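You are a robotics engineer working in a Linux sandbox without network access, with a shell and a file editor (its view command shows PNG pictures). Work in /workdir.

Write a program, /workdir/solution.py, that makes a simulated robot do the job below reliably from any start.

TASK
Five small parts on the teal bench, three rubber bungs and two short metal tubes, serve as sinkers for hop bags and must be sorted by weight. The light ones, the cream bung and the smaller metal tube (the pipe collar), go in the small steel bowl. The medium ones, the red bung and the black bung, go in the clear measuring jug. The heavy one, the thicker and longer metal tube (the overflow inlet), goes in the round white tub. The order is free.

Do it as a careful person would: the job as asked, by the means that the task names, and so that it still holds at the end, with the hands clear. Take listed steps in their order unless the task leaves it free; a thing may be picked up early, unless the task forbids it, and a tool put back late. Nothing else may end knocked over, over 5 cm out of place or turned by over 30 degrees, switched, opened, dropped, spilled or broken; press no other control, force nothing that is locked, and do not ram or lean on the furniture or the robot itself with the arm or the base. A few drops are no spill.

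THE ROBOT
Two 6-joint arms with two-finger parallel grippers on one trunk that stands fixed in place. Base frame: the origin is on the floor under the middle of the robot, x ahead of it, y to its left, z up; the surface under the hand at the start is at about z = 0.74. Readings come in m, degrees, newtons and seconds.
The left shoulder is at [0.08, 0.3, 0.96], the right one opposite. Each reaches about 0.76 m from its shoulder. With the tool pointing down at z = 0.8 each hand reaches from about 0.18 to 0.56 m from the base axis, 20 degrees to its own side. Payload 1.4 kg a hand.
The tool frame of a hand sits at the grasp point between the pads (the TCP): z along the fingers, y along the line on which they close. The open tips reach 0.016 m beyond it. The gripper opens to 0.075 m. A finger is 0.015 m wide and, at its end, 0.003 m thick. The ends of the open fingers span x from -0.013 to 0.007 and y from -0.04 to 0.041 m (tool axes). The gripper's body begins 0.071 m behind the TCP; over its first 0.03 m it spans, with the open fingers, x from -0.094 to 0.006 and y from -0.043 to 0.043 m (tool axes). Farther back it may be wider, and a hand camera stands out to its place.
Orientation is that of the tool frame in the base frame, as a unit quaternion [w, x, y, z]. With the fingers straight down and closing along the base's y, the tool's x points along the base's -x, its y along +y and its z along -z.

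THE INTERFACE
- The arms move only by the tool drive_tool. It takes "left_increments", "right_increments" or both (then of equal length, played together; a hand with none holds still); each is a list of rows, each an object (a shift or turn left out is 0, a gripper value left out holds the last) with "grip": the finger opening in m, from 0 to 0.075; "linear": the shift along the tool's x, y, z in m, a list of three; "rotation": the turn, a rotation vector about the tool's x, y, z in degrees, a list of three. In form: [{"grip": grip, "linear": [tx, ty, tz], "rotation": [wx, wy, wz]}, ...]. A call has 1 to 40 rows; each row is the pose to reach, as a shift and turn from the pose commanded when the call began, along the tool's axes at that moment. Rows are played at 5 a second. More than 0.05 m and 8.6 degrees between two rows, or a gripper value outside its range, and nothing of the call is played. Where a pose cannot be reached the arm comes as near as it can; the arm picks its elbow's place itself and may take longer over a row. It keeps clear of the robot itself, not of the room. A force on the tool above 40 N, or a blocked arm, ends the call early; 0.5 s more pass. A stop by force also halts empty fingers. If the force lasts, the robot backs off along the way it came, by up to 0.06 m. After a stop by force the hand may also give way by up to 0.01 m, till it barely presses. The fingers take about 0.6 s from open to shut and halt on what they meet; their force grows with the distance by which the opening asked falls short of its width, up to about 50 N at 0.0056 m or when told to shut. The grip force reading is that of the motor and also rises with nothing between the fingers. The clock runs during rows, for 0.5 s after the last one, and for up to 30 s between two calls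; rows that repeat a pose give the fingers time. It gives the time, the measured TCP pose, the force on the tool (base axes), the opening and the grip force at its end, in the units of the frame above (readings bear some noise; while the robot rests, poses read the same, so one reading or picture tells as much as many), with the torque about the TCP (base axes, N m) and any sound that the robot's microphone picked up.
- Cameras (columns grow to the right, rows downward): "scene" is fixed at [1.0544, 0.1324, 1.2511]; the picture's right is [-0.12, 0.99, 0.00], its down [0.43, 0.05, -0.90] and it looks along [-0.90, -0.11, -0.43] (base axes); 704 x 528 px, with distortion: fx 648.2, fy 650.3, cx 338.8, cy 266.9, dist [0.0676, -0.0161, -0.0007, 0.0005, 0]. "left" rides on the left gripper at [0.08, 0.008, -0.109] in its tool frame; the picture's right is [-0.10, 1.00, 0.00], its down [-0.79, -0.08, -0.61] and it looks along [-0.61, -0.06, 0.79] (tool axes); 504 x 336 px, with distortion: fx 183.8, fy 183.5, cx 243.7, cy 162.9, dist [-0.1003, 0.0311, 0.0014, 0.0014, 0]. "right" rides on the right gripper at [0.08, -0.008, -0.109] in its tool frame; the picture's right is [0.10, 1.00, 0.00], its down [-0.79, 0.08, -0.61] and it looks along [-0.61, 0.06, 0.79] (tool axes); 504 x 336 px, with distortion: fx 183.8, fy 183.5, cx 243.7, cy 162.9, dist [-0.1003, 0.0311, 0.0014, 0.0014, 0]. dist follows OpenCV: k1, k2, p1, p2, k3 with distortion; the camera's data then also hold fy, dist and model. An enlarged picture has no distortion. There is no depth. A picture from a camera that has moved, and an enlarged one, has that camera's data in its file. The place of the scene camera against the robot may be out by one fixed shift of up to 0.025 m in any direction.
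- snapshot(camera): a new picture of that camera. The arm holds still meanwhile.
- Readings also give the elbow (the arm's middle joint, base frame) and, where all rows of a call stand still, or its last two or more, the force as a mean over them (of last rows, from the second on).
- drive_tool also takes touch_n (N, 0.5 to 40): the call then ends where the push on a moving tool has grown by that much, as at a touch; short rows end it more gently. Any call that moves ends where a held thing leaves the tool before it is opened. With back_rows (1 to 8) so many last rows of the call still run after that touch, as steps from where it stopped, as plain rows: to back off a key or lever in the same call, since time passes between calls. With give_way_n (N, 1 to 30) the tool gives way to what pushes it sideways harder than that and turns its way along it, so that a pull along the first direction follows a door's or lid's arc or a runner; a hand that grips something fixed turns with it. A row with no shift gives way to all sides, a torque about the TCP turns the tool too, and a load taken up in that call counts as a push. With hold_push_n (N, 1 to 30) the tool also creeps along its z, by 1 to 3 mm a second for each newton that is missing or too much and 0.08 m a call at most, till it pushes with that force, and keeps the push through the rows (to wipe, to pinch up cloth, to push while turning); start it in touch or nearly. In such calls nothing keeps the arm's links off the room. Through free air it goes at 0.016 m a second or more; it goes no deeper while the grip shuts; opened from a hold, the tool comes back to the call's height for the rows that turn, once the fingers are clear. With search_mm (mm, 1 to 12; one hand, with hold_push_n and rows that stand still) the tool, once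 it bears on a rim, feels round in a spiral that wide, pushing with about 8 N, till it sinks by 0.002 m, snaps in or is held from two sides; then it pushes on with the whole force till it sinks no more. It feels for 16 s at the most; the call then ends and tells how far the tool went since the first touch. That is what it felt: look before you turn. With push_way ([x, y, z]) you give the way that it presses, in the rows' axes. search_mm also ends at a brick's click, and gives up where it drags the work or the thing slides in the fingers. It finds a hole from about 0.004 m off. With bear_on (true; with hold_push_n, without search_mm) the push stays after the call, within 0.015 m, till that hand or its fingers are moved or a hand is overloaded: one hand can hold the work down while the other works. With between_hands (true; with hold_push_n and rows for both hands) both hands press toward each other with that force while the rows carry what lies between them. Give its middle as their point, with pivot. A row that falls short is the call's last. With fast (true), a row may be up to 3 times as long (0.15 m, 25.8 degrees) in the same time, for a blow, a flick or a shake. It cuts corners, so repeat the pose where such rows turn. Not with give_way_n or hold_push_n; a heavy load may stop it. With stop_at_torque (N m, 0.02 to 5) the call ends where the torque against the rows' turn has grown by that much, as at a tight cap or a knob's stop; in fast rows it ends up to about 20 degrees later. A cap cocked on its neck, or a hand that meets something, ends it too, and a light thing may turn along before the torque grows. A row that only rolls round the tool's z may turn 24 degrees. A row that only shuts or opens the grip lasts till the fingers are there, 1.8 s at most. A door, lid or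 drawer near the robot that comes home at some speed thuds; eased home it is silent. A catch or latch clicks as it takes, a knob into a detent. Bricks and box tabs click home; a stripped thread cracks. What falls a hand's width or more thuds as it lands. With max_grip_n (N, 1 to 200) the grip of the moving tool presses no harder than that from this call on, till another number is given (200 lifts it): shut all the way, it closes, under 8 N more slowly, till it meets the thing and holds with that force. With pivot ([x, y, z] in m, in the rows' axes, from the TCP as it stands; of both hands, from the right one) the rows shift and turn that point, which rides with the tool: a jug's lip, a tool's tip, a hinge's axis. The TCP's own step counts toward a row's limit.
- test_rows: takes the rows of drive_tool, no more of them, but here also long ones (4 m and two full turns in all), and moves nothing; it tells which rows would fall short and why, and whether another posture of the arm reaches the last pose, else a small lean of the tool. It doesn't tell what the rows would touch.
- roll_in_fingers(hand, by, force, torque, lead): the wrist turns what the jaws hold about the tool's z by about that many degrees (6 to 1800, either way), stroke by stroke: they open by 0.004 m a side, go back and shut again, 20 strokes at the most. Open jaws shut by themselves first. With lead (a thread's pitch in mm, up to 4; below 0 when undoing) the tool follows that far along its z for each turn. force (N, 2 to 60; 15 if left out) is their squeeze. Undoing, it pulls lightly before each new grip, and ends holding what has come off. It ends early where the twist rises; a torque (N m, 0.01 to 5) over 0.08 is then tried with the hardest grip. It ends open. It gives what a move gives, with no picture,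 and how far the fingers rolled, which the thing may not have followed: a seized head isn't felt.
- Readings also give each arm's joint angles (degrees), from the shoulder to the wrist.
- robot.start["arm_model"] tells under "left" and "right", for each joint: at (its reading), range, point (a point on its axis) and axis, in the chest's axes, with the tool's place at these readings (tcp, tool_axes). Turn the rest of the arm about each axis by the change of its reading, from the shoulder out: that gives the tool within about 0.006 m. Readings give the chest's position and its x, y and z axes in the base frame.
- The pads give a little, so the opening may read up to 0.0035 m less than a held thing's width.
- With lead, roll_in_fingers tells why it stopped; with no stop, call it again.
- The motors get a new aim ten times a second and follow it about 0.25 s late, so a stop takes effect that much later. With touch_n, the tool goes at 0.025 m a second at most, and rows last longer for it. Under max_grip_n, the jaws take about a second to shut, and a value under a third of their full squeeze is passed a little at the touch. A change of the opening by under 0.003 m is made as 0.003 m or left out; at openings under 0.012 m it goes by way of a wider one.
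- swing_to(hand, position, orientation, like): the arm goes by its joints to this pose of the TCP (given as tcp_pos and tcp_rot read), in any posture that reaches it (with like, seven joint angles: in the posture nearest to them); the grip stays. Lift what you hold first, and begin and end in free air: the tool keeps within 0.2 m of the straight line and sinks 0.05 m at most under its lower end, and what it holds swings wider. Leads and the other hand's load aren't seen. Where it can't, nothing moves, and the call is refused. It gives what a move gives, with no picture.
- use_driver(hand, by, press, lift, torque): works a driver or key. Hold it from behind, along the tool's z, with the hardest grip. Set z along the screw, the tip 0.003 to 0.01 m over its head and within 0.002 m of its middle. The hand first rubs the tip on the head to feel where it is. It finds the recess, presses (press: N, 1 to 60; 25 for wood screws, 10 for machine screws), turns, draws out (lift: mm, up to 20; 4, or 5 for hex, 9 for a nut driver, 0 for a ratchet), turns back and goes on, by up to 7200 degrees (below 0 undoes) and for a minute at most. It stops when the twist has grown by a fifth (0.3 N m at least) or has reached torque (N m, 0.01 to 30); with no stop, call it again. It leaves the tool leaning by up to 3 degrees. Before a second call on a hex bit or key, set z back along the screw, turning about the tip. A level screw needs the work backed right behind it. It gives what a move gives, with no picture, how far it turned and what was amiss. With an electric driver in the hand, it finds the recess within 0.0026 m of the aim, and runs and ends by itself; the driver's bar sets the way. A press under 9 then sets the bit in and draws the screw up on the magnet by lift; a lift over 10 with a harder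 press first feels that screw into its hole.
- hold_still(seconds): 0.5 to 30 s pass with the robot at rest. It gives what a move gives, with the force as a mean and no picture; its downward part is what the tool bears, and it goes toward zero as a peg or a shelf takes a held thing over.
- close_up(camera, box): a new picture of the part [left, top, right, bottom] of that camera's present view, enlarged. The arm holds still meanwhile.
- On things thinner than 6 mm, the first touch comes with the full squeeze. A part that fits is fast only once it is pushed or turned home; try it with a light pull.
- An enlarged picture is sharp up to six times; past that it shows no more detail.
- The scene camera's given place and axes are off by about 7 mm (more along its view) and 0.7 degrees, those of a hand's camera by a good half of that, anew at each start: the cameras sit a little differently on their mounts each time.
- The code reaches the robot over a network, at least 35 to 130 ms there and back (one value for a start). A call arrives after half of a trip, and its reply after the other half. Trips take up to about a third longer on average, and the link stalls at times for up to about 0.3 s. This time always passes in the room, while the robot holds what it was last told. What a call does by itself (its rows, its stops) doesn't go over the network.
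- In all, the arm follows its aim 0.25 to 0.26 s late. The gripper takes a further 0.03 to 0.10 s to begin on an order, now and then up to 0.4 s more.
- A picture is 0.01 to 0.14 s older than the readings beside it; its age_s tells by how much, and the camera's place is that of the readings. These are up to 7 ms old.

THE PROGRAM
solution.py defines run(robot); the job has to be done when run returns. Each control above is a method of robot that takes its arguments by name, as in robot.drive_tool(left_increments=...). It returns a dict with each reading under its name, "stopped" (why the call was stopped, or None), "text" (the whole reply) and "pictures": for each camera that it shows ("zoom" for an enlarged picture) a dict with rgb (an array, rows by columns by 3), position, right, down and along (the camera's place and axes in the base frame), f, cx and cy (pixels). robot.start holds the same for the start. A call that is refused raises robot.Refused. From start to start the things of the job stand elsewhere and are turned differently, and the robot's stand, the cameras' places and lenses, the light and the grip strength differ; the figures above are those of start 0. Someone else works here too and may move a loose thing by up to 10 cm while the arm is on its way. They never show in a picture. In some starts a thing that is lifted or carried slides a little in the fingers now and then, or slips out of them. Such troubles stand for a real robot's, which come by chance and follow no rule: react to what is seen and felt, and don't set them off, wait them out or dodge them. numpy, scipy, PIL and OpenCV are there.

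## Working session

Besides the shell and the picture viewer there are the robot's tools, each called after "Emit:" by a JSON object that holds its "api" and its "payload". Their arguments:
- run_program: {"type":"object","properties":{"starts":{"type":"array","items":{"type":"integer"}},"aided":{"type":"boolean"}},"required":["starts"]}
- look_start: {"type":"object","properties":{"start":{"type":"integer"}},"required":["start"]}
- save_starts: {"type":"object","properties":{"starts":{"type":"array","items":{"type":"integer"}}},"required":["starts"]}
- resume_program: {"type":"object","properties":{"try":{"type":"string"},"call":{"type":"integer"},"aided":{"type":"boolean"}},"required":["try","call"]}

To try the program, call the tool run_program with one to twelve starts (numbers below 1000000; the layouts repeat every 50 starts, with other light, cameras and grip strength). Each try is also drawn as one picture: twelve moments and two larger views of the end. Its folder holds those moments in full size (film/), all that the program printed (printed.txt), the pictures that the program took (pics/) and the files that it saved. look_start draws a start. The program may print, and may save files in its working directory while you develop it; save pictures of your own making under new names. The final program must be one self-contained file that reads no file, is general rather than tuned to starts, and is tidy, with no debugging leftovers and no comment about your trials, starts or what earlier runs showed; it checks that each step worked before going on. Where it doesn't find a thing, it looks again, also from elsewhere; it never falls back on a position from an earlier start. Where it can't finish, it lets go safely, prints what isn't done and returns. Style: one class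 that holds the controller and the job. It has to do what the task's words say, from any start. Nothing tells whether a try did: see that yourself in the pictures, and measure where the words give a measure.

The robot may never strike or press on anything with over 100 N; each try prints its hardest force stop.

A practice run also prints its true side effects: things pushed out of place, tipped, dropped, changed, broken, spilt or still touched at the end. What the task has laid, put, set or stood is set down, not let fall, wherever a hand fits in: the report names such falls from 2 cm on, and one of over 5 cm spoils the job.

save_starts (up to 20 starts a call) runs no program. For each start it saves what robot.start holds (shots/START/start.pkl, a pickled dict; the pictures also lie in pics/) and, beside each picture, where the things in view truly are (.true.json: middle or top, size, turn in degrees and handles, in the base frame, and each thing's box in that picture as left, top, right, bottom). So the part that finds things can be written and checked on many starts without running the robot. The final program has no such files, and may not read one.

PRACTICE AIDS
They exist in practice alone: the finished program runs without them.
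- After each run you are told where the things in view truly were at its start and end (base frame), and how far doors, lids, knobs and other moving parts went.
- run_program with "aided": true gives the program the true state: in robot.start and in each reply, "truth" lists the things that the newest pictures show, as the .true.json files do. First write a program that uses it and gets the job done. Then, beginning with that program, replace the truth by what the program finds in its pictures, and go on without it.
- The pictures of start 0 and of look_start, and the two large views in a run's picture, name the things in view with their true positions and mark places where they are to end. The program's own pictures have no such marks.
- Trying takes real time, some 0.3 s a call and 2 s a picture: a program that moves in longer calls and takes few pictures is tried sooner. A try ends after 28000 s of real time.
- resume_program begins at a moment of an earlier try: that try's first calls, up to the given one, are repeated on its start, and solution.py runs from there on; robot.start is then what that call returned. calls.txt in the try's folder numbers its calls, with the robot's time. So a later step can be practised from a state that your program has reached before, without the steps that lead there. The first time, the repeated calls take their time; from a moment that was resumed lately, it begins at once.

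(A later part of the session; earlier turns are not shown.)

```bash
sleep 560; cat /tmp/dry_new_*.txt | awk '{print $1,$3}' | sort | uniq -c; grep -h -v " ok " /tmp/dry_new_*.txt | cut -c1-520
```

```text
      1 moved_hidden SETBACK
     30 moved_hidden ok
      4 moved_hidden_near SETBACK
     29 moved_hidden_near ok
moved_hidden 117 SETBACK [14, 16, 7, 105, 110] looks 55 asked 60 cpu 31 ['moved overflow inlet [ 0.35 -0.14]->[ 0.269 -0.122  0.   ] lyi', 'moved overflow inlet [ 0.269 -0.122]->[ 0.289 -0.179  0.   ] lyi', 'moved white tub [ 0.498 -0.134]->[  0.436  -0.164 -27.   ] upr', 'hidden'] Setback: the right hand finds no room. {'white tub': [0.498, -0.134], 'steel bowl': [0.564, 0.24], 'measuring jug': [0.574, 0.016], 'black bung': [0.289, 0.14], 'red bung': [0.391, -0.035], 'cream bung': [0.36, 0.144], 'overflow inlet': 
moved_hidden_near 200 SETBACK [14, 15, 7, 102, 94] looks 52 asked 61 cpu 23 ['moved steel bowl [0.426 0.234]->[  0.333   0.269 134.   ] upr', 'hidden', 'moved black bung [ 0.317 -0.062]->[  0.382   0.002 169.   ] upr', 'hidden'] Setback: the left hand finds no room. {'white tub': [0.455, -0.309], 'steel bowl': [0.426, 0.234], 'measuring jug': [0.518, -0.04], 'black bung': [0.317, -0.062], 'red bung': [0.324, -0.131], 'cream bung': [0.342, 0.105], 'overflow inlet': [0.3, -0.24], 'pipe collar': [0.31, 0.17]}
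moved_hidden_near 213 SETBACK [14, 14, 7, 99, 92] looks 53 asked 101 cpu 25 ['moved pipe collar [0.31 0.27]->[0.231 0.258 0.   ] lyi', 'hidden', 'moved black bung [0.267 0.006]->[  0.301  -0.029 -37.   ] upr', 'hidden'] Setback: the right hand finds no room. {'white tub': [0.432, -0.173], 'steel bowl': [0.477, 0.318], 'measuring jug': [0.442, 0.039], 'black bung': [0.267, 0.006], 'red bung': [0.213, -0.067], 'cream bung': [0.248, 0.105], 'overflow inlet': [0.3, -0.14], 'pipe collar': [0.31, 0.27]}
moved_hidden_near 215 SETBACK [13, 15, 7, 98, 99] looks 62 asked 71 cpu 30 ['moved white tub [ 0.471 -0.246]->[  0.393  -0.264 266.   ] upr', 'moved white tub [ 0.393 -0.264]->[  0.411  -0.357 266.   ] upr', 'hidden', 'moved white tub [ 0.411 -0.357]->[  0.436  -0.442 266.   ] upr', 'relay'] Setback: the right hand finds no room. | Setback: the left hand finds no room. {'white tub': [0.471, -0.246], 'steel bowl': [0.48, 0.276], 'measuring jug': [0.531, 0.085], 'black bung': [0.285, -0.068], 'red bung': [0.222, -0.1
moved_hidden_near 228 SETBACK [14, 15, 7, 100, 97] looks 53 asked 56 cpu 22 ['moved pipe collar [0.31 0.27]->[0.302 0.189 0.   ] lyi', 'hidden', 'moved white tub [ 0.453 -0.142]->[  0.458  -0.184 256.   ] upr', 'hidden'] Setback: the right hand finds no room. {'white tub': [0.453, -0.142], 'steel bowl': [0.422, 0.41], 'measuring jug': [0.533, 0.029], 'black bung': [0.255, 0.096], 'red bung': [0.262, -0.085], 'cream bung': [0.418, 0.194], 'overflow inlet': [0.3, -0.14], 'pipe collar': [0.31, 0.27]}
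```

Emit:
{"api": "run_program", "payload": {"starts": [3003,3004,3005,3008,3009,3010,3012,3014,3015,3016,3017,3019]}}

```text
start 3003: the program ran to its end; ended at 345 s after 282 calls; force stops 0; side effects: none; picture: runs/046_start3003/film.png
truly, at the start (base frame, m): pipe collar middle [0.36, 0.27, 0.749], turned -90.0 degrees; weighing bowl middle [0.49, 0.269, 0.763], turned -66.0 degrees; rubber bung middle [0.257, 0.236, 0.754], turned 122.0 degrees; rubber bung middle [0.351, -0.011, 0.754], turned 69.0 degrees; measuring jug middle [0.573, 0.037, 0.812], turned 84.0 degrees; rubber bung middle [0.304, 0.088, 0.754], turned 32.0 degrees; overflow inlet middle [0.35, -0.14, 0.753], turned -90.0 degrees; grist tub middle [0.52, -0.15, 0.783], turned -90.0 degrees; teaspoon middle [0.52, -0.47, 0.747], turned -85.0 degrees; yeast glass middle [0.645, -0.31, 0.79], turned -90.0 degrees; lid middle [0.675, -0.11, 0.829], turned -83.0 degrees; hop jar middle [0.675, -0.11, 0.786], turned -83.0 degrees; crown cap middle [0.69, -0.5, 0.743], turned -90.0 degrees; grain scoop middle [0.715, 0.13, 0.761], turned -87.0 degrees; lid middle [0.6, -0.64, 0.859], turned -102.0 degrees; malt jar middle [0.6, -0.64, 0.801], turned -102.0 degrees
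truly, at the end (base frame, m): pipe collar middle [0.489, 0.29, 0.756], turned -89.0 degrees; weighing bowl middle [0.49, 0.269, 0.763], turned -66.0 degrees; rubber bung middle [0.49, 0.253, 0.761], turned -178.0 degrees; measuring jug middle [0.576, 0.034, 0.812], turned 85.0 degrees; overflow inlet middle [0.523, -0.149, 0.757], turned -74.0 degrees; grist tub middle [0.52, -0.15, 0.783], turned -90.0 degrees; teaspoon middle [0.52, -0.47, 0.747], turned -85.0 degrees; lid middle [0.6, -0.64, 0.859], turned -102.0 degrees; yeast glass middle [0.645, -0.31, 0.79], turned -90.0 degrees; malt jar middle [0.6, -0.64, 0.801], turned -102.0 degrees
truly, parts that move: kitchen scale tare button slides from 0 (shut) to 2 (open) mm: -0 at the start, -0 to -0 on the way, -0 at the end; left bench drawer slides from 0 (shut) to 340 (open) mm: 0 at the start, 0 to 0 on the way, 0 at the end; middle bench drawer slides from 0 (shut) to 340 (open) mm: 0 at the start, 0 to 0 on the way, 0 at the end

start 3004: the program ran to its end; ended at 387 s after 316 calls; force stops 0; side effects: none; picture: runs/046_start3004/film.png
truly, at the start (base frame, m): pipe collar middle [0.36, 0.22, 0.749], turned -90.0 degrees; weighing bowl middle [0.438, 0.339, 0.763], turned 39.0 degrees; rubber bung middle [0.429, 0.101, 0.754], turned 155.0 degrees; rubber bung middle [0.24, -0.131, 0.754], turned -109.0 degrees; measuring jug middle [0.565, 0.057, 0.812], turned -101.0 degrees; rubber bung middle [0.244, -0.001, 0.754], turned 13.0 degrees; overflow inlet middle [0.35, -0.19, 0.753], turned -90.0 degrees; grist tub middle [0.473, -0.309, 0.783], turned 93.0 degrees; yeast glass middle [0.645, -0.36, 0.79], turned -90.0 degrees; teaspoon middle [0.52, -0.52,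 0.747], turned -85.0 degrees; lid middle [0.675, -0.16, 0.829], turned -83.0 degrees; hop jar middle [0.675, -0.16, 0.786], turned -83.0 degrees; grain scoop middle [0.715, 0.08, 0.761], turned -87.0 degrees; kitchen scale tare button middle [0.764, -0.175, 0.759], slid to -0.0 (shut 0.0, open 0.002); lid middle [0.6, -0.69, 0.859], turned -102.0 degrees; grain bowl middle [0.829, 0.351, 0.79], turned -75.0 degrees
truly, at the end (base frame, m): pipe collar middle [0.436, 0.36, 0.756], turned -88.0 degrees; weighing bowl middle [0.438, 0.339, 0.763], turned 39.0 degrees; rubber bung middle [0.439, 0.322, 0.761], turned -175.0 degrees; measuring jug middle [0.567, 0.056, 0.812], turned -101.0 degrees; overflow inlet middle [0.475, -0.31, 0.757], turned -90.0 degrees; grist tub middle [0.473, -0.309, 0.783], turned 93.0 degrees; teaspoon middle [0.52, -0.52, 0.747], turned -85.0 degrees; middle bench drawer middle [0.4, -0.24, 0.628], slid to 0.0 (shut 0.0, open 0.34); yeast glass middle [0.645, -0.36, 0.79], turned -90.0 degrees; lid middle [0.6, -0.69, 0.859], turned -102.0 degrees; malt jar middle [0.6, -0.69, 0.801], turned -102.0 degrees
truly, parts that move: kitchen scale tare button slides from 0 (shut) to 2 (open) mm: -0 at the start, -0 to -0 on the way, -0 at the end; middle bench drawer slides from 0 (shut) to 340 (open) mm: 0 at the start, 0 to 0 on the way, 0 at the end; left bench drawer slides from 0 (shut) to 340 (open) mm: 0 at the start, 0 to 0 on the way, 0 at the end

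start 3005: the program ran to its end; ended at 329 s after 282 calls; force stops 0; side effects: none; picture: runs/046_start3005/film.png
truly, at the start (base frame, m): pipe collar middle [0.41, 0.17, 0.749], turned -90.0 degrees; weighing bowl middle [0.587, 0.228, 0.763], turned 162.0 degrees; rubber bung middle [0.409, 0.043, 0.754], turned 159.0 degrees; rubber bung middle [0.318, -0.156, 0.754], turned 177.0 degrees; measuring jug middle [0.583, -0.077, 0.812], turned 8.0 degrees; rubber bung middle [0.434, -0.122, 0.754], turned 48.0 degrees; overflow inlet middle [0.4, -0.24, 0.753], turned -90.0 degrees; grist tub middle [0.546, -0.284, 0.783], turned 104.0 degrees; yeast glass middle [0.695, -0.41, 0.79], turned -90.0 degrees; lid middle [0.725, -0.21, 0.829], turned -83.0 degrees; hop jar middle [0.725, -0.21, 0.786], turned -83.0 degrees; teaspoon middle [0.57, -0.57, 0.747], turned -85.0 degrees; crown cap middle [0.74, -0.54, 0.743], turned -90.0 degrees; kitchen scale tare button middle [0.814, -0.225, 0.759], slid to -0.0 (shut 0.0, open 0.002)
truly, at the end (base frame, m): pipe collar middle [0.591, 0.248, 0.756], turned -105.0 degrees; weighing bowl middle [0.587, 0.228, 0.763], turned 163.0 degrees; rubber bung middle [0.582, 0.211, 0.761], turned 174.0 degrees; measuring jug middle [0.586, -0.076, 0.812], turned 7.0 degrees; overflow inlet middle [0.543, -0.288, 0.757], turned -90.0 degrees; grist tub middle [0.546, -0.284, 0.783], turned 104.0 degrees; middle bench drawer middle [0.45, -0.29, 0.628], slid to 0.0 (shut 0.0, open 0.34); teaspoon middle [0.57, -0.57, 0.747], turned -85.0 degrees; yeast glass middle [0.695, -0.41, 0.79], turned -90.0 degrees; left bench drawer middle [0.45, 0.16, 0.628], slid to 0.0 (shut 0.0, open 0.34)
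truly, parts that move: kitchen scale tare button slides from 0 (shut) to 2 (open) mm: -0 at the start, -0 to -0 on the way, -0 at the end; middle bench drawer slides from 0 (shut) to 340 (open) mm: 0 at the start, 0 to 0 on the way, 0 at the end; left bench drawer slides from 0 (shut) to 340 (open) mm: 0 at the start, 0 to 0 on the way, 0 at the end

start 3008: the program ran to its end; ended at 340 s after 286 calls; force stops 0; side effects: none; picture: runs/046_start3008/film.png
truly, at the start (base frame, m): pipe collar middle [0.36, 0.27, 0.749], turned -90.0 degrees; weighing bowl middle [0.486, 0.377, 0.763], turned -109.0 degrees; rubber bung middle [0.427, 0.132, 0.754], turned 144.0 degrees; rubber bung middle [0.348, 0.012, 0.754], turned 3.0 degrees; measuring jug middle [0.575, 0.06, 0.812], turned 0.0 degrees; rubber bung middle [0.233, 0.1, 0.754], turned 93.0 degrees; overflow inlet middle [0.35, -0.14, 0.753], turned -90.0 degrees; grist tub middle [0.504, -0.142, 0.783], turned -116.0 degrees; teaspoon middle [0.52, -0.47, 0.747], turned -85.0 degrees; yeast glass middle [0.645, -0.31, 0.79], turned -90.0 degrees; lid middle [0.675, -0.11, 0.829], turned -83.0 degrees; hop jar middle [0.675, -0.11, 0.786], turned -83.0 degrees; grain scoop middle [0.715, 0.13, 0.761], turned -87.0 degrees; lid middle [0.6, -0.64, 0.859], turned -102.0 degrees; malt jar middle [0.6, -0.64, 0.801], turned -102.0 degrees; kitchen scale tare button middle [0.764, -0.125, 0.759], slid to -0.0 (shut 0.0, open 0.002)
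truly, at the end (base frame, m): pipe collar middle [0.48, 0.398, 0.756], turned -71.0 degrees; weighing bowl middle [0.486, 0.377, 0.763], turned -109.0 degrees; rubber bung middle [0.489, 0.36, 0.761], turned -171.0 degrees; measuring jug middle [0.575, 0.06, 0.812], turned 0.0 degrees; overflow inlet middle [0.505, -0.144, 0.757], turned -75.0 degrees; grist tub middle [0.504, -0.142, 0.783], turned -116.0 degrees; teaspoon middle [0.52, -0.47, 0.747], turned -85.0 degrees; lid middle [0.6, -0.64, 0.859], turned -102.0 degrees; yeast glass middle [0.645, -0.31, 0.79], turned -90.0 degrees; malt jar middle [0.6, -0.64, 0.801], turned -102.0 degrees
truly, parts that move: kitchen scale tare button slides from 0 (shut) to 2 (open) mm: -0 at the start, -0 to -0 on the way, -0 at the end; middle bench drawer slides from 0 (shut) to 340 (open) mm: 0 at the start, 0 to 0 on the way, 0 at the end; left bench drawer slides from 0 (shut) to 340 (open) mm: 0 at the start, 0 to 0 on the way, 0 at the end; right bench drawer slides from 0 (shut) to 340 (open) mm: 0 at the start, 0 to 0 on the way, 0 at the end

start 3009: the program ran to its end; ended at 350 s after 288 calls; force stops 0; side effects: none; picture: runs/046_start3009/film.png
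truly, at the start (base frame, m): pipe collar middle [0.36, 0.27, 0.749], turned -90.0 degrees; weighing bowl middle [0.568, 0.324, 0.763], turned 109.0 degrees; rubber bung middle [0.337, 0.142, 0.754], turned -136.0 degrees; rubber bung middle [0.315, -0.079, 0.754], turned 147.0 degrees; measuring jug middle [0.514, 0.097, 0.812], turned 60.0 degrees; rubber bung middle [0.249, 0.02, 0.754], turned 159.0 degrees; overflow inlet middle [0.35, -0.14, 0.753], turned -90.0 degrees; grist tub middle [0.531, -0.122, 0.783], turned 98.0 degrees; teaspoon middle [0.52, -0.47, 0.747], turned -85.0 degrees; yeast glass middle [0.645, -0.31, 0.79], turned -90.0 degrees; lid middle [0.675, -0.11, 0.829], turned -83.0 degrees; hop jar middle [0.675, -0.11, 0.786], turned -83.0 degrees; crown cap middle [0.69, -0.5, 0.743], turned -90.0 degrees; grain scoop middle [0.715, 0.13, 0.761], turned -87.0 degrees; lid middle [0.6, -0.64, 0.859], turned -102.0 degrees; malt jar middle [0.6, -0.64, 0.801], turned -102.0 degrees
truly, at the end (base frame, m): pipe collar middle [0.566, 0.344, 0.756], turned -84.0 degrees; weighing bowl middle [0.568, 0.324, 0.763], turned 109.0 degrees; rubber bung middle [0.565, 0.307, 0.761], turned -106.0 degrees; measuring jug middle [0.514, 0.096, 0.812], turned 60.0 degrees; overflow inlet middle [0.51, -0.128, 0.757], turned -74.0 degrees; grist tub middle [0.531, -0.122, 0.783], turned 98.0 degrees; teaspoon middle [0.52, -0.47, 0.747], turned -85.0 degrees; lid middle [0.6, -0.64, 0.859], turned -102.0 degrees; yeast glass middle [0.645, -0.31, 0.79], turned -90.0 degrees; malt jar middle [0.6, -0.64, 0.801], turned -102.0 degrees
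truly, parts that move: kitchen scale tare button slides from 0 (shut) to 2 (open) mm: -0 at the start, -0 to -0 on the way, -0 at the end; dial turns from 0 (shut) to 355 (open) degrees: 0 at the start, 0 to 0 on the way, 0 at the end

start 3010: the program ran to its end; ended at 351 s after 283 calls; force stops 0; side effects: none; picture: runs/046_start3010/film.png
truly, at the start (base frame, m): pipe collar middle [0.36, 0.22, 0.749], turned -90.0 degrees; weighing bowl middle [0.532, 0.324, 0.763], turned -111.0 degrees; rubber bung middle [0.36, 0.167, 0.754], turned 96.0 degrees; rubber bung middle [0.407, -0.087, 0.754], turned -83.0 degrees; measuring jug middle [0.524, -0.025, 0.812], turned -86.0 degrees; rubber bung middle [0.44, 0.129, 0.754], turned 39.0 degrees; overflow inlet middle [0.35, -0.19, 0.753], turned -90.0 degrees; grist tub middle [0.514, -0.21, 0.783], turned 1.0 degrees; yeast glass middle [0.645, -0.36, 0.79], turned -90.0 degrees; teaspoon middle [0.52, -0.52, 0.747], turned -85.0 degrees; lid middle [0.675, -0.16, 0.829], turned -83.0 degrees; hop jar middle [0.675, -0.16, 0.786], turned -83.0 degrees; crown cap middle [0.69, -0.49, 0.743], turned -90.0 degrees; grain scoop middle [0.715, 0.08, 0.761], turned -87.0 degrees; crown cap middle [0.69, -0.55, 0.743], turned -90.0 degrees; kitchen scale tare button middle [0.764, -0.175, 0.759], slid to -0.0 (shut 0.0, open 0.002)
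truly, at the end (base frame, m): pipe collar middle [0.532, 0.345, 0.756], turned -92.0 degrees; weighing bowl middle [0.532, 0.324, 0.763], turned -111.0 degrees; rubber bung middle [0.532, 0.308, 0.761], turned 156.0 degrees; measuring jug middle [0.527, -0.024, 0.812], turned -87.0 degrees; grist tub middle [0.514, -0.21, 0.783], turned 1.0 degrees; teaspoon middle [0.52, -0.52, 0.747], turned -85.0 degrees; yeast glass middle [0.645, -0.36, 0.79], turned -90.0 degrees; lid middle [0.6, -0.69, 0.859], turned -102.0 degrees; malt jar middle [0.6, -0.69, 0.801], turned -102.0 degrees
truly, parts that move: kitchen scale tare button slides from 0 (shut) to 2 (open) mm: -0 at the start, -0 to -0 on the way, -0 at the end; middle bench drawer slides from 0 (shut) to 340 (open) mm: 0 at the start, 0 to 0 on the way, 0 at the end

start 3012: the program ran to its end; ended at 334 s after 282 calls; force stops 0; side effects: none; picture: runs/046_start3012/film.png
truly, at the start (base frame, m): pipe collar middle [0.36, 0.22, 0.749], turned -90.0 degrees; weighing bowl middle [0.47, 0.241, 0.763], turned 101.0 degrees; rubber bung middle [0.253, 0.147, 0.754], turned 162.0 degrees; rubber bung middle [0.313, -0.114, 0.754], turned 106.0 degrees; measuring jug middle [0.556, 0.057, 0.812], turned -78.0 degrees; rubber bung middle [0.429, 0.064, 0.754], turned -98.0 degrees; overflow inlet middle [0.35, -0.19, 0.753], turned -90.0 degrees; grist tub middle [0.519, -0.229, 0.783], turned -92.0 degrees; left bench drawer middle [0.4, 0.21, 0.628], slid to 0.0 (shut 0.0, open 0.34); yeast glass middle [0.645, -0.36, 0.79], turned -90.0 degrees; teaspoon middle [0.52, -0.52, 0.747], turned -85.0 degrees; lid middle [0.675, -0.16, 0.829], turned -83.0 degrees; hop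 jar middle [0.675, -0.16, 0.786], turned -83.0 degrees; grain scoop middle [0.715, 0.08, 0.761], turned -87.0 degrees; crown cap middle [0.69, -0.55, 0.743], turned -90.0 degrees; kitchen scale tare button middle [0.764, -0.175, 0.759], slid to -0.0 (shut 0.0, open 0.002)
truly, at the end (base frame, m): pipe collar middle [0.476, 0.26, 0.756], turned -107.0 degrees; weighing bowl middle [0.47, 0.241, 0.763], turned 101.0 degrees; rubber bung middle [0.464, 0.226, 0.761], turned -152.0 degrees; measuring jug middle [0.558, 0.056, 0.812], turned -79.0 degrees; overflow inlet middle [0.513, -0.232, 0.757], turned -75.0 degrees; grist tub middle [0.519, -0.229, 0.783], turned -92.0 degrees; teaspoon middle [0.52, -0.52, 0.747], turned -85.0 degrees; middle bench drawer middle [0.4, -0.24, 0.628], slid to 0.0 (shut 0.0, open 0.34); yeast glass middle [0.645, -0.36, 0.79], turned -90.0 degrees; left bench drawer middle [0.4, 0.21, 0.628], slid to 0.0 (shut 0.0, open 0.34); lid middle [0.6, -0.69, 0.859], turned -102.0 degrees; malt jar middle [0.6, -0.69, 0.801], turned -102.0 degrees
truly, parts that move: left bench drawer slides from 0 (shut) to 340 (open) mm: 0 at the start, 0 to 0 on the way, 0 at the end; kitchen scale tare button slides from 0 (shut) to 2 (open) mm: -0 at the start, -0 to -0 on the way, -0 at the end; middle bench drawer slides from 0 (shut) to 340 (open) mm: 0 at the start, 0 to 0 on the way, 0 at the end

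start 3014: the program ran to its end; ended at 349 s after 284 calls; force stops 0; side effects: none; picture: runs/046_start3014/film.png
truly, at the start (base frame, m): pipe collar middle [0.36, 0.22, 0.749], turned -90.0 degrees; weighing bowl middle [0.56, 0.189, 0.763], turned -84.0 degrees; rubber bung middle [0.358, 0.106, 0.754], turned 13.0 degrees; rubber bung middle [0.315, -0.121, 0.754], turned 134.0 degrees; measuring jug middle [0.564, -0.026, 0.812], turned 172.0 degrees; rubber bung middle [0.396, -0.059, 0.754], turned -110.0 degrees; overflow inlet middle [0.35, -0.19, 0.753], turned -90.0 degrees; grist tub middle [0.492, -0.237, 0.783], turned -78.0 degrees; yeast glass middle [0.645, -0.36, 0.79], turned -90.0 degrees; teaspoon middle [0.52, -0.52, 0.747], turned -85.0 degrees; lid middle [0.675, -0.16, 0.829], turned -83.0 degrees; hop jar middle [0.675, -0.16, 0.786], turned -83.0 degrees; grain scoop middle [0.715, 0.08, 0.761], turned -87.0 degrees; kitchen scale tare button middle [0.764, -0.175, 0.759], slid to -0.0 (shut 0.0, open 0.002); lid middle [0.6, -0.69, 0.859], turned -102.0 degrees; grain bowl middle [0.829, 0.351, 0.79], turned -75.0 degrees
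truly, at the end (base frame, m): pipe collar middle [0.564, 0.207, 0.756], turned -108.0 degrees; weighing bowl middle [0.56, 0.189, 0.763], turned -84.0 degrees; rubber bung middle [0.557, 0.174, 0.761], turned 29.0 degrees; measuring jug middle [0.567, -0.025, 0.812], turned 173.0 degrees; overflow inlet middle [0.474, -0.312, 0.757], turned -90.0 degrees; grist tub middle [0.474, -0.31, 0.783], turned -77.0 degrees; teaspoon middle [0.52, -0.52, 0.747], turned -85.0 degrees; middle bench drawer middle [0.4, -0.24, 0.628], slid to 0.0 (shut 0.0, open 0.34); yeast glass middle [0.645, -0.36, 0.79], turned -90.0 degrees; lid middle [0.6, -0.69, 0.859], turned -102.0 degrees; malt jar middle [0.6, -0.69, 0.801], turned -102.0 degrees
truly, parts that move: kitchen scale tare button slides from 0 (shut) to 2 (open) mm: -0 at the start, -0 to -0 on the way, -0 at the end; middle bench drawer slides from 0 (shut) to 340 (open) mm: 0 at the start, 0 to 0 on the way, 0 at the end; dial turns from 0 (shut) to 355 (open) degrees: 0 at the start, 0 to 0 on the way, 0 at the end

start 3015: the program ran to its end; ended at 340 s after 280 calls; force stops 0; side effects: none; picture: runs/046_start3015/film.png
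truly, at the start (base frame, m): pipe collar middle [0.36, 0.27, 0.749], turned -90.0 degrees; weighing bowl middle [0.524, 0.366, 0.763], turned 161.0 degrees; rubber bung middle [0.27, 0.202, 0.754], turned 148.0 degrees; rubber bung middle [0.453, 0.017, 0.754], turned 83.0 degrees; measuring jug middle [0.549, 0.156, 0.812], turned -162.0 degrees; rubber bung middle [0.338, 0.047, 0.754], turned 30.0 degrees; overflow inlet middle [0.35, -0.14, 0.753], turned -90.0 degrees; grist tub middle [0.493, -0.199, 0.783], turned -99.0 degrees; left bench drawer middle [0.4, 0.26, 0.628], slid to 0.0 (shut 0.0, open 0.34); teaspoon middle [0.52, -0.47, 0.747], turned -85.0 degrees; yeast glass middle [0.645, -0.31, 0.79], turned -90.0 degrees; lid middle [0.675, -0.11, 0.829], turned -83.0 degrees; hop jar middle [0.675, -0.11, 0.786], turned -83.0 degrees; crown cap middle [0.69, -0.5, 0.743], turned -90.0 degrees; grain scoop middle [0.715, 0.13, 0.761], turned -87.0 degrees; lid middle [0.6, -0.64, 0.859], turned -102.0 degrees
truly, at the end (base frame, m): pipe collar middle [0.529, 0.345, 0.756], turned -77.0 degrees; weighing bowl middle [0.524, 0.366, 0.763], turned 161.0 degrees; rubber bung middle [0.518, 0.381, 0.761], turned -138.0 degrees; measuring jug middle [0.553, 0.155, 0.812], turned -163.0 degrees; overflow inlet middle [0.493, -0.201, 0.757], turned -75.0 degrees; grist tub middle [0.493, -0.199, 0.783], turned -99.0 degrees; teaspoon middle [0.52, -0.47, 0.747], turned -85.0 degrees; left bench drawer middle [0.4, 0.26, 0.628], slid to 0.0 (shut 0.0, open 0.34); lid middle [0.6, -0.64, 0.859], turned -102.0 degrees; yeast glass middle [0.645, -0.31, 0.79], turned -90.0 degrees; malt jar middle [0.6, -0.64, 0.801], turned -102.0 degrees
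truly, parts that move: left bench drawer slides from 0 (shut) to 340 (open) mm: 0 at the start, 0 to 0 on the way, 0 at the end; kitchen scale tare button slides from 0 (shut) to 2 (open) mm: -0 at the start, -0 to -0 on the way, -0 at the end

start 3016: the program ran to its end; ended at 346 s after 280 calls; force stops 0; side effects: none; picture: runs/046_start3016/film.png
truly, at the start (base frame, m): pipe collar middle [0.36, 0.22, 0.749], turned -90.0 degrees; weighing bowl middle [0.553, 0.321, 0.763], turned 130.0 degrees; rubber bung middle [0.36, 0.149, 0.754], turned -32.0 degrees; rubber bung middle [0.391, -0.085, 0.754], turned 172.0 degrees; measuring jug middle [0.524, 0.033, 0.812], turned -119.0 degrees; rubber bung middle [0.322, 0.039, 0.754], turned 27.0 degrees; overflow inlet middle [0.35, -0.19, 0.753], turned -90.0 degrees; grist tub middle [0.526, -0.186, 0.783], turned -103.0 degrees; yeast glass middle [0.645, -0.36, 0.79], turned -90.0 degrees; teaspoon middle [0.52, -0.52, 0.747], turned -85.0 degrees; lid middle [0.675, -0.16, 0.829], turned -83.0 degrees; hop jar middle [0.675, -0.16, 0.786], turned -83.0 degrees; grain scoop middle [0.715, 0.08, 0.761], turned -87.0 degrees; crown cap middle [0.69, -0.55, 0.743], turned -90.0 degrees; lid middle [0.6, -0.69, 0.859], turned -102.0 degrees; grain bowl middle [0.829, 0.351, 0.79], turned -75.0 degrees
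truly, at the end (base frame, m): pipe collar middle [0.553, 0.338, 0.756], turned -91.0 degrees; weighing bowl middle [0.553, 0.321, 0.763], turned 130.0 degrees; rubber bung middle [0.552, 0.306, 0.761], turned -1.0 degrees; measuring jug middle [0.525, 0.033, 0.812], turned -119.0 degrees; overflow inlet middle [0.53, -0.186, 0.757], turned -75.0 degrees; grist tub middle [0.526, -0.186, 0.783], turned -103.0 degrees; teaspoon middle [0.52, -0.52, 0.747], turned -85.0 degrees; yeast glass middle [0.645, -0.36, 0.79], turned -90.0 degrees; lid middle [0.6, -0.69, 0.859], turned -102.0 degrees; malt jar middle [0.6, -0.69, 0.801], turned -102.0 degrees
truly, parts that move: kitchen scale tare button slides from 0 (shut) to 2 (open) mm: -0 at the start, -0 to -0 on the way, -0 at the end; capper bell slides from 0 (shut) to 32 (open) mm: 0 at the start, 0 to 0 on the way, 0 at the end; middle bench drawer slides from 0 (shut) to 340 (open) mm: 0 at the start, 0 to 0 on the way, 0 at the end; left bench drawer slides from 0 (shut) to 340 (open) mm: 0 at the start, 0 to 0 on the way, 0 at the end

start 3017: the program ran to its end; ended at 344 s after 281 calls; force stops 0; side effects: none; picture: runs/046_start3017/film.png
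truly, at the start (base frame, m): pipe collar middle [0.41, 0.27, 0.749], turned -90.0 degrees; weighing bowl middle [0.623, 0.373, 0.763], turned -155.0 degrees; rubber bung middle [0.318, 0.152, 0.754], turned 92.0 degrees; rubber bung middle [0.343, -0.076, 0.754], turned -4.0 degrees; measuring jug middle [0.597, 0.062, 0.812], turned 71.0 degrees; rubber bung middle [0.299, 0.031, 0.754], turned 143.0 degrees; overflow inlet middle [0.4, -0.14, 0.753], turned -90.0 degrees; grist tub middle [0.551, -0.192, 0.783], turned -80.0 degrees; teaspoon middle [0.57, -0.47, 0.747], turned -85.0 degrees; yeast glass middle [0.695, -0.31, 0.79], turned -90.0 degrees; lid middle [0.725, -0.11, 0.829], turned -83.0 degrees; hop jar middle [0.725, -0.11, 0.786], turned -83.0 degrees; crown cap middle [0.74, -0.5, 0.743], turned -90.0 degrees; lid middle [0.65, -0.64, 0.859], turned -102.0 degrees; grain scoop middle [0.765, 0.13, 0.761], turned -87.0 degrees; malt jar middle [0.65, -0.64, 0.801], turned -102.0 degrees
truly, at the end (base frame, m): pipe collar middle [0.62, 0.392, 0.756], turned -90.0 degrees; weighing bowl middle [0.623, 0.373, 0.763], turned -155.0 degrees; rubber bung middle [0.622, 0.356, 0.761], turned 122.0 degrees; measuring jug middle [0.602, 0.059, 0.812], turned 71.0 degrees; grist tub middle [0.551, -0.192, 0.783], turned -80.0 degrees; teaspoon middle [0.57, -0.47, 0.747], turned -85.0 degrees; left bench drawer middle [0.45, 0.26, 0.628], slid to 0.0 (shut 0.0, open 0.34); right bench drawer middle [0.45, -0.64, 0.628], slid to 0.0 (shut 0.0, open 0.34); middle bench drawer middle [0.45, -0.19, 0.628], slid to 0.0 (shut 0.0, open 0.34); lid middle [0.65, -0.64, 0.859], turned -102.0 degrees
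truly, parts that move: middle bench drawer slides from 0 (shut) to 340 (open) mm: 0 at the start, 0 to 0 on the way, 0 at the end; left bench drawer slides from 0 (shut) to 340 (open) mm: 0 at the start, 0 to 0 on the way, 0 at the end; kitchen scale tare button slides from 0 (shut) to 2 (open) mm: -0 at the start, -0 to -0 on the way, -0 at the end; right bench drawer slides from 0 (shut) to 340 (open) mm: 0 at the start, 0 to 0 on the way, 0 at the end

start 3019: the program ran to its end; ended at 332 s after 276 calls; force stops 0; side effects: none; picture: runs/046_start3019/film.png
truly, at the start (base frame, m): pipe collar middle [0.36, 0.17, 0.749], turned -90.0 degrees; weighing bowl middle [0.53, 0.135, 0.763], turned -113.0 degrees; rubber bung middle [0.32, 0.018, 0.754], turned -127.0 degrees; rubber bung middle [0.275, -0.233, 0.754], turned -91.0 degrees; measuring jug middle [0.499, -0.056, 0.812], turned 32.0 degrees; rubber bung middle [0.294, -0.088, 0.754], turned -151.0 degrees; overflow inlet middle [0.35, -0.24, 0.753], turned -90.0 degrees; grist tub middle [0.476, -0.372, 0.783], turned 82.0 degrees; yeast glass middle [0.645, -0.41, 0.79], turned -90.0 degrees; lid middle [0.675, -0.21, 0.829], turned -83.0 degrees; hop jar middle [0.675, -0.21, 0.786], turned -83.0 degrees; teaspoon middle [0.52, -0.57, 0.747], turned -85.0 degrees; kitchen scale tare button middle [0.764, -0.225, 0.759], slid to -0.0 (shut 0.0, open 0.002); grain scoop middle [0.715, 0.03, 0.761], turned -87.0 degrees; crown cap middle [0.69, -0.6, 0.743], turned -90.0 degrees; grain bowl middle [0.829, 0.301, 0.79], turned -75.0 degrees
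truly, at the end (base frame, m): pipe collar middle [0.527, 0.117, 0.756], turned -101.0 degrees; weighing bowl middle [0.53, 0.135, 0.763], turned -113.0 degrees; rubber bung middle [0.534, 0.151, 0.761], turned -97.0 degrees; measuring jug middle [0.5, -0.056, 0.812], turned 32.0 degrees; overflow inlet middle [0.47, -0.371, 0.757], turned -105.0 degrees; grist tub middle [0.476, -0.372, 0.783], turned 82.0 degrees; teaspoon middle [0.52, -0.57, 0.747], turned -85.0 degrees; middle bench drawer middle [0.4, -0.29, 0.628], slid to 0.0 (shut 0.0, open 0.34); yeast glass middle [0.645, -0.41, 0.79], turned -90.0 degrees
truly, parts that move: kitchen scale tare button slides from 0 (shut) to 2 (open) mm: -0 at the start, -0 to -0 on the way, -0 at the end; left bench drawer slides from 0 (shut) to 340 (open) mm: 0 at the start, 0 to 0 on the way, 0 at the end; middle bench drawer slides from 0 (shut) to 340 (open) mm: 0 at the start, 0 to 0 on the way, 0 at the end
```

```bash
cd /workdir && export OMP_NUM_THREADS=1 OPENBLAS_NUM_THREADS=1 && rm -f /tmp/v[0-9].png && python src/verify.py 046_start3003,.576,.034,.52,-.15 046_start3004,.567,.056,.473,-.309 046_start3005,.586,-.076,.546,-.284 046_start3008,.575,.06,.504,-.142 046_start3009,.514,.096,.531,-.122 046_start3010,.527,-.024,.514,-.21 046_start3012,.558,.056,.519,-.229 046_start3014,.567,-.025,.474,-.31 046_start3015,.553,.155,.493,-.199 046_start3016,.525,.033,.526,-.186 046_start3017,.602,.059,.551,-.192 046_start3019,.5,-.056,.476,-.372 045_start2038,.573,-.021,.504,-.329 045_start1045,.625,.01,.585,-.142 && python -c "
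import cv2,numpy as np
for i in range(3):
    im=cv2.imread(f'/tmp/v{i}.png'); cv2.imwrite(f'/tmp/v{i}.png',cv2.resize(im,None,fx=0.8,fy=0.8,interpolation=cv2.INTER_AREA))"; cat /tmp/dry_new_*.txt | awk '{print $1,$3}' | sort | uniq -c; grep -h " FAIL " /tmp/dry_new_*.txt | cut -c1-1200
```

```text
      1 moved_hidden SETBACK
     37 moved_hidden ok
      6 moved_hidden_near SETBACK
     35 moved_hidden_near ok
```

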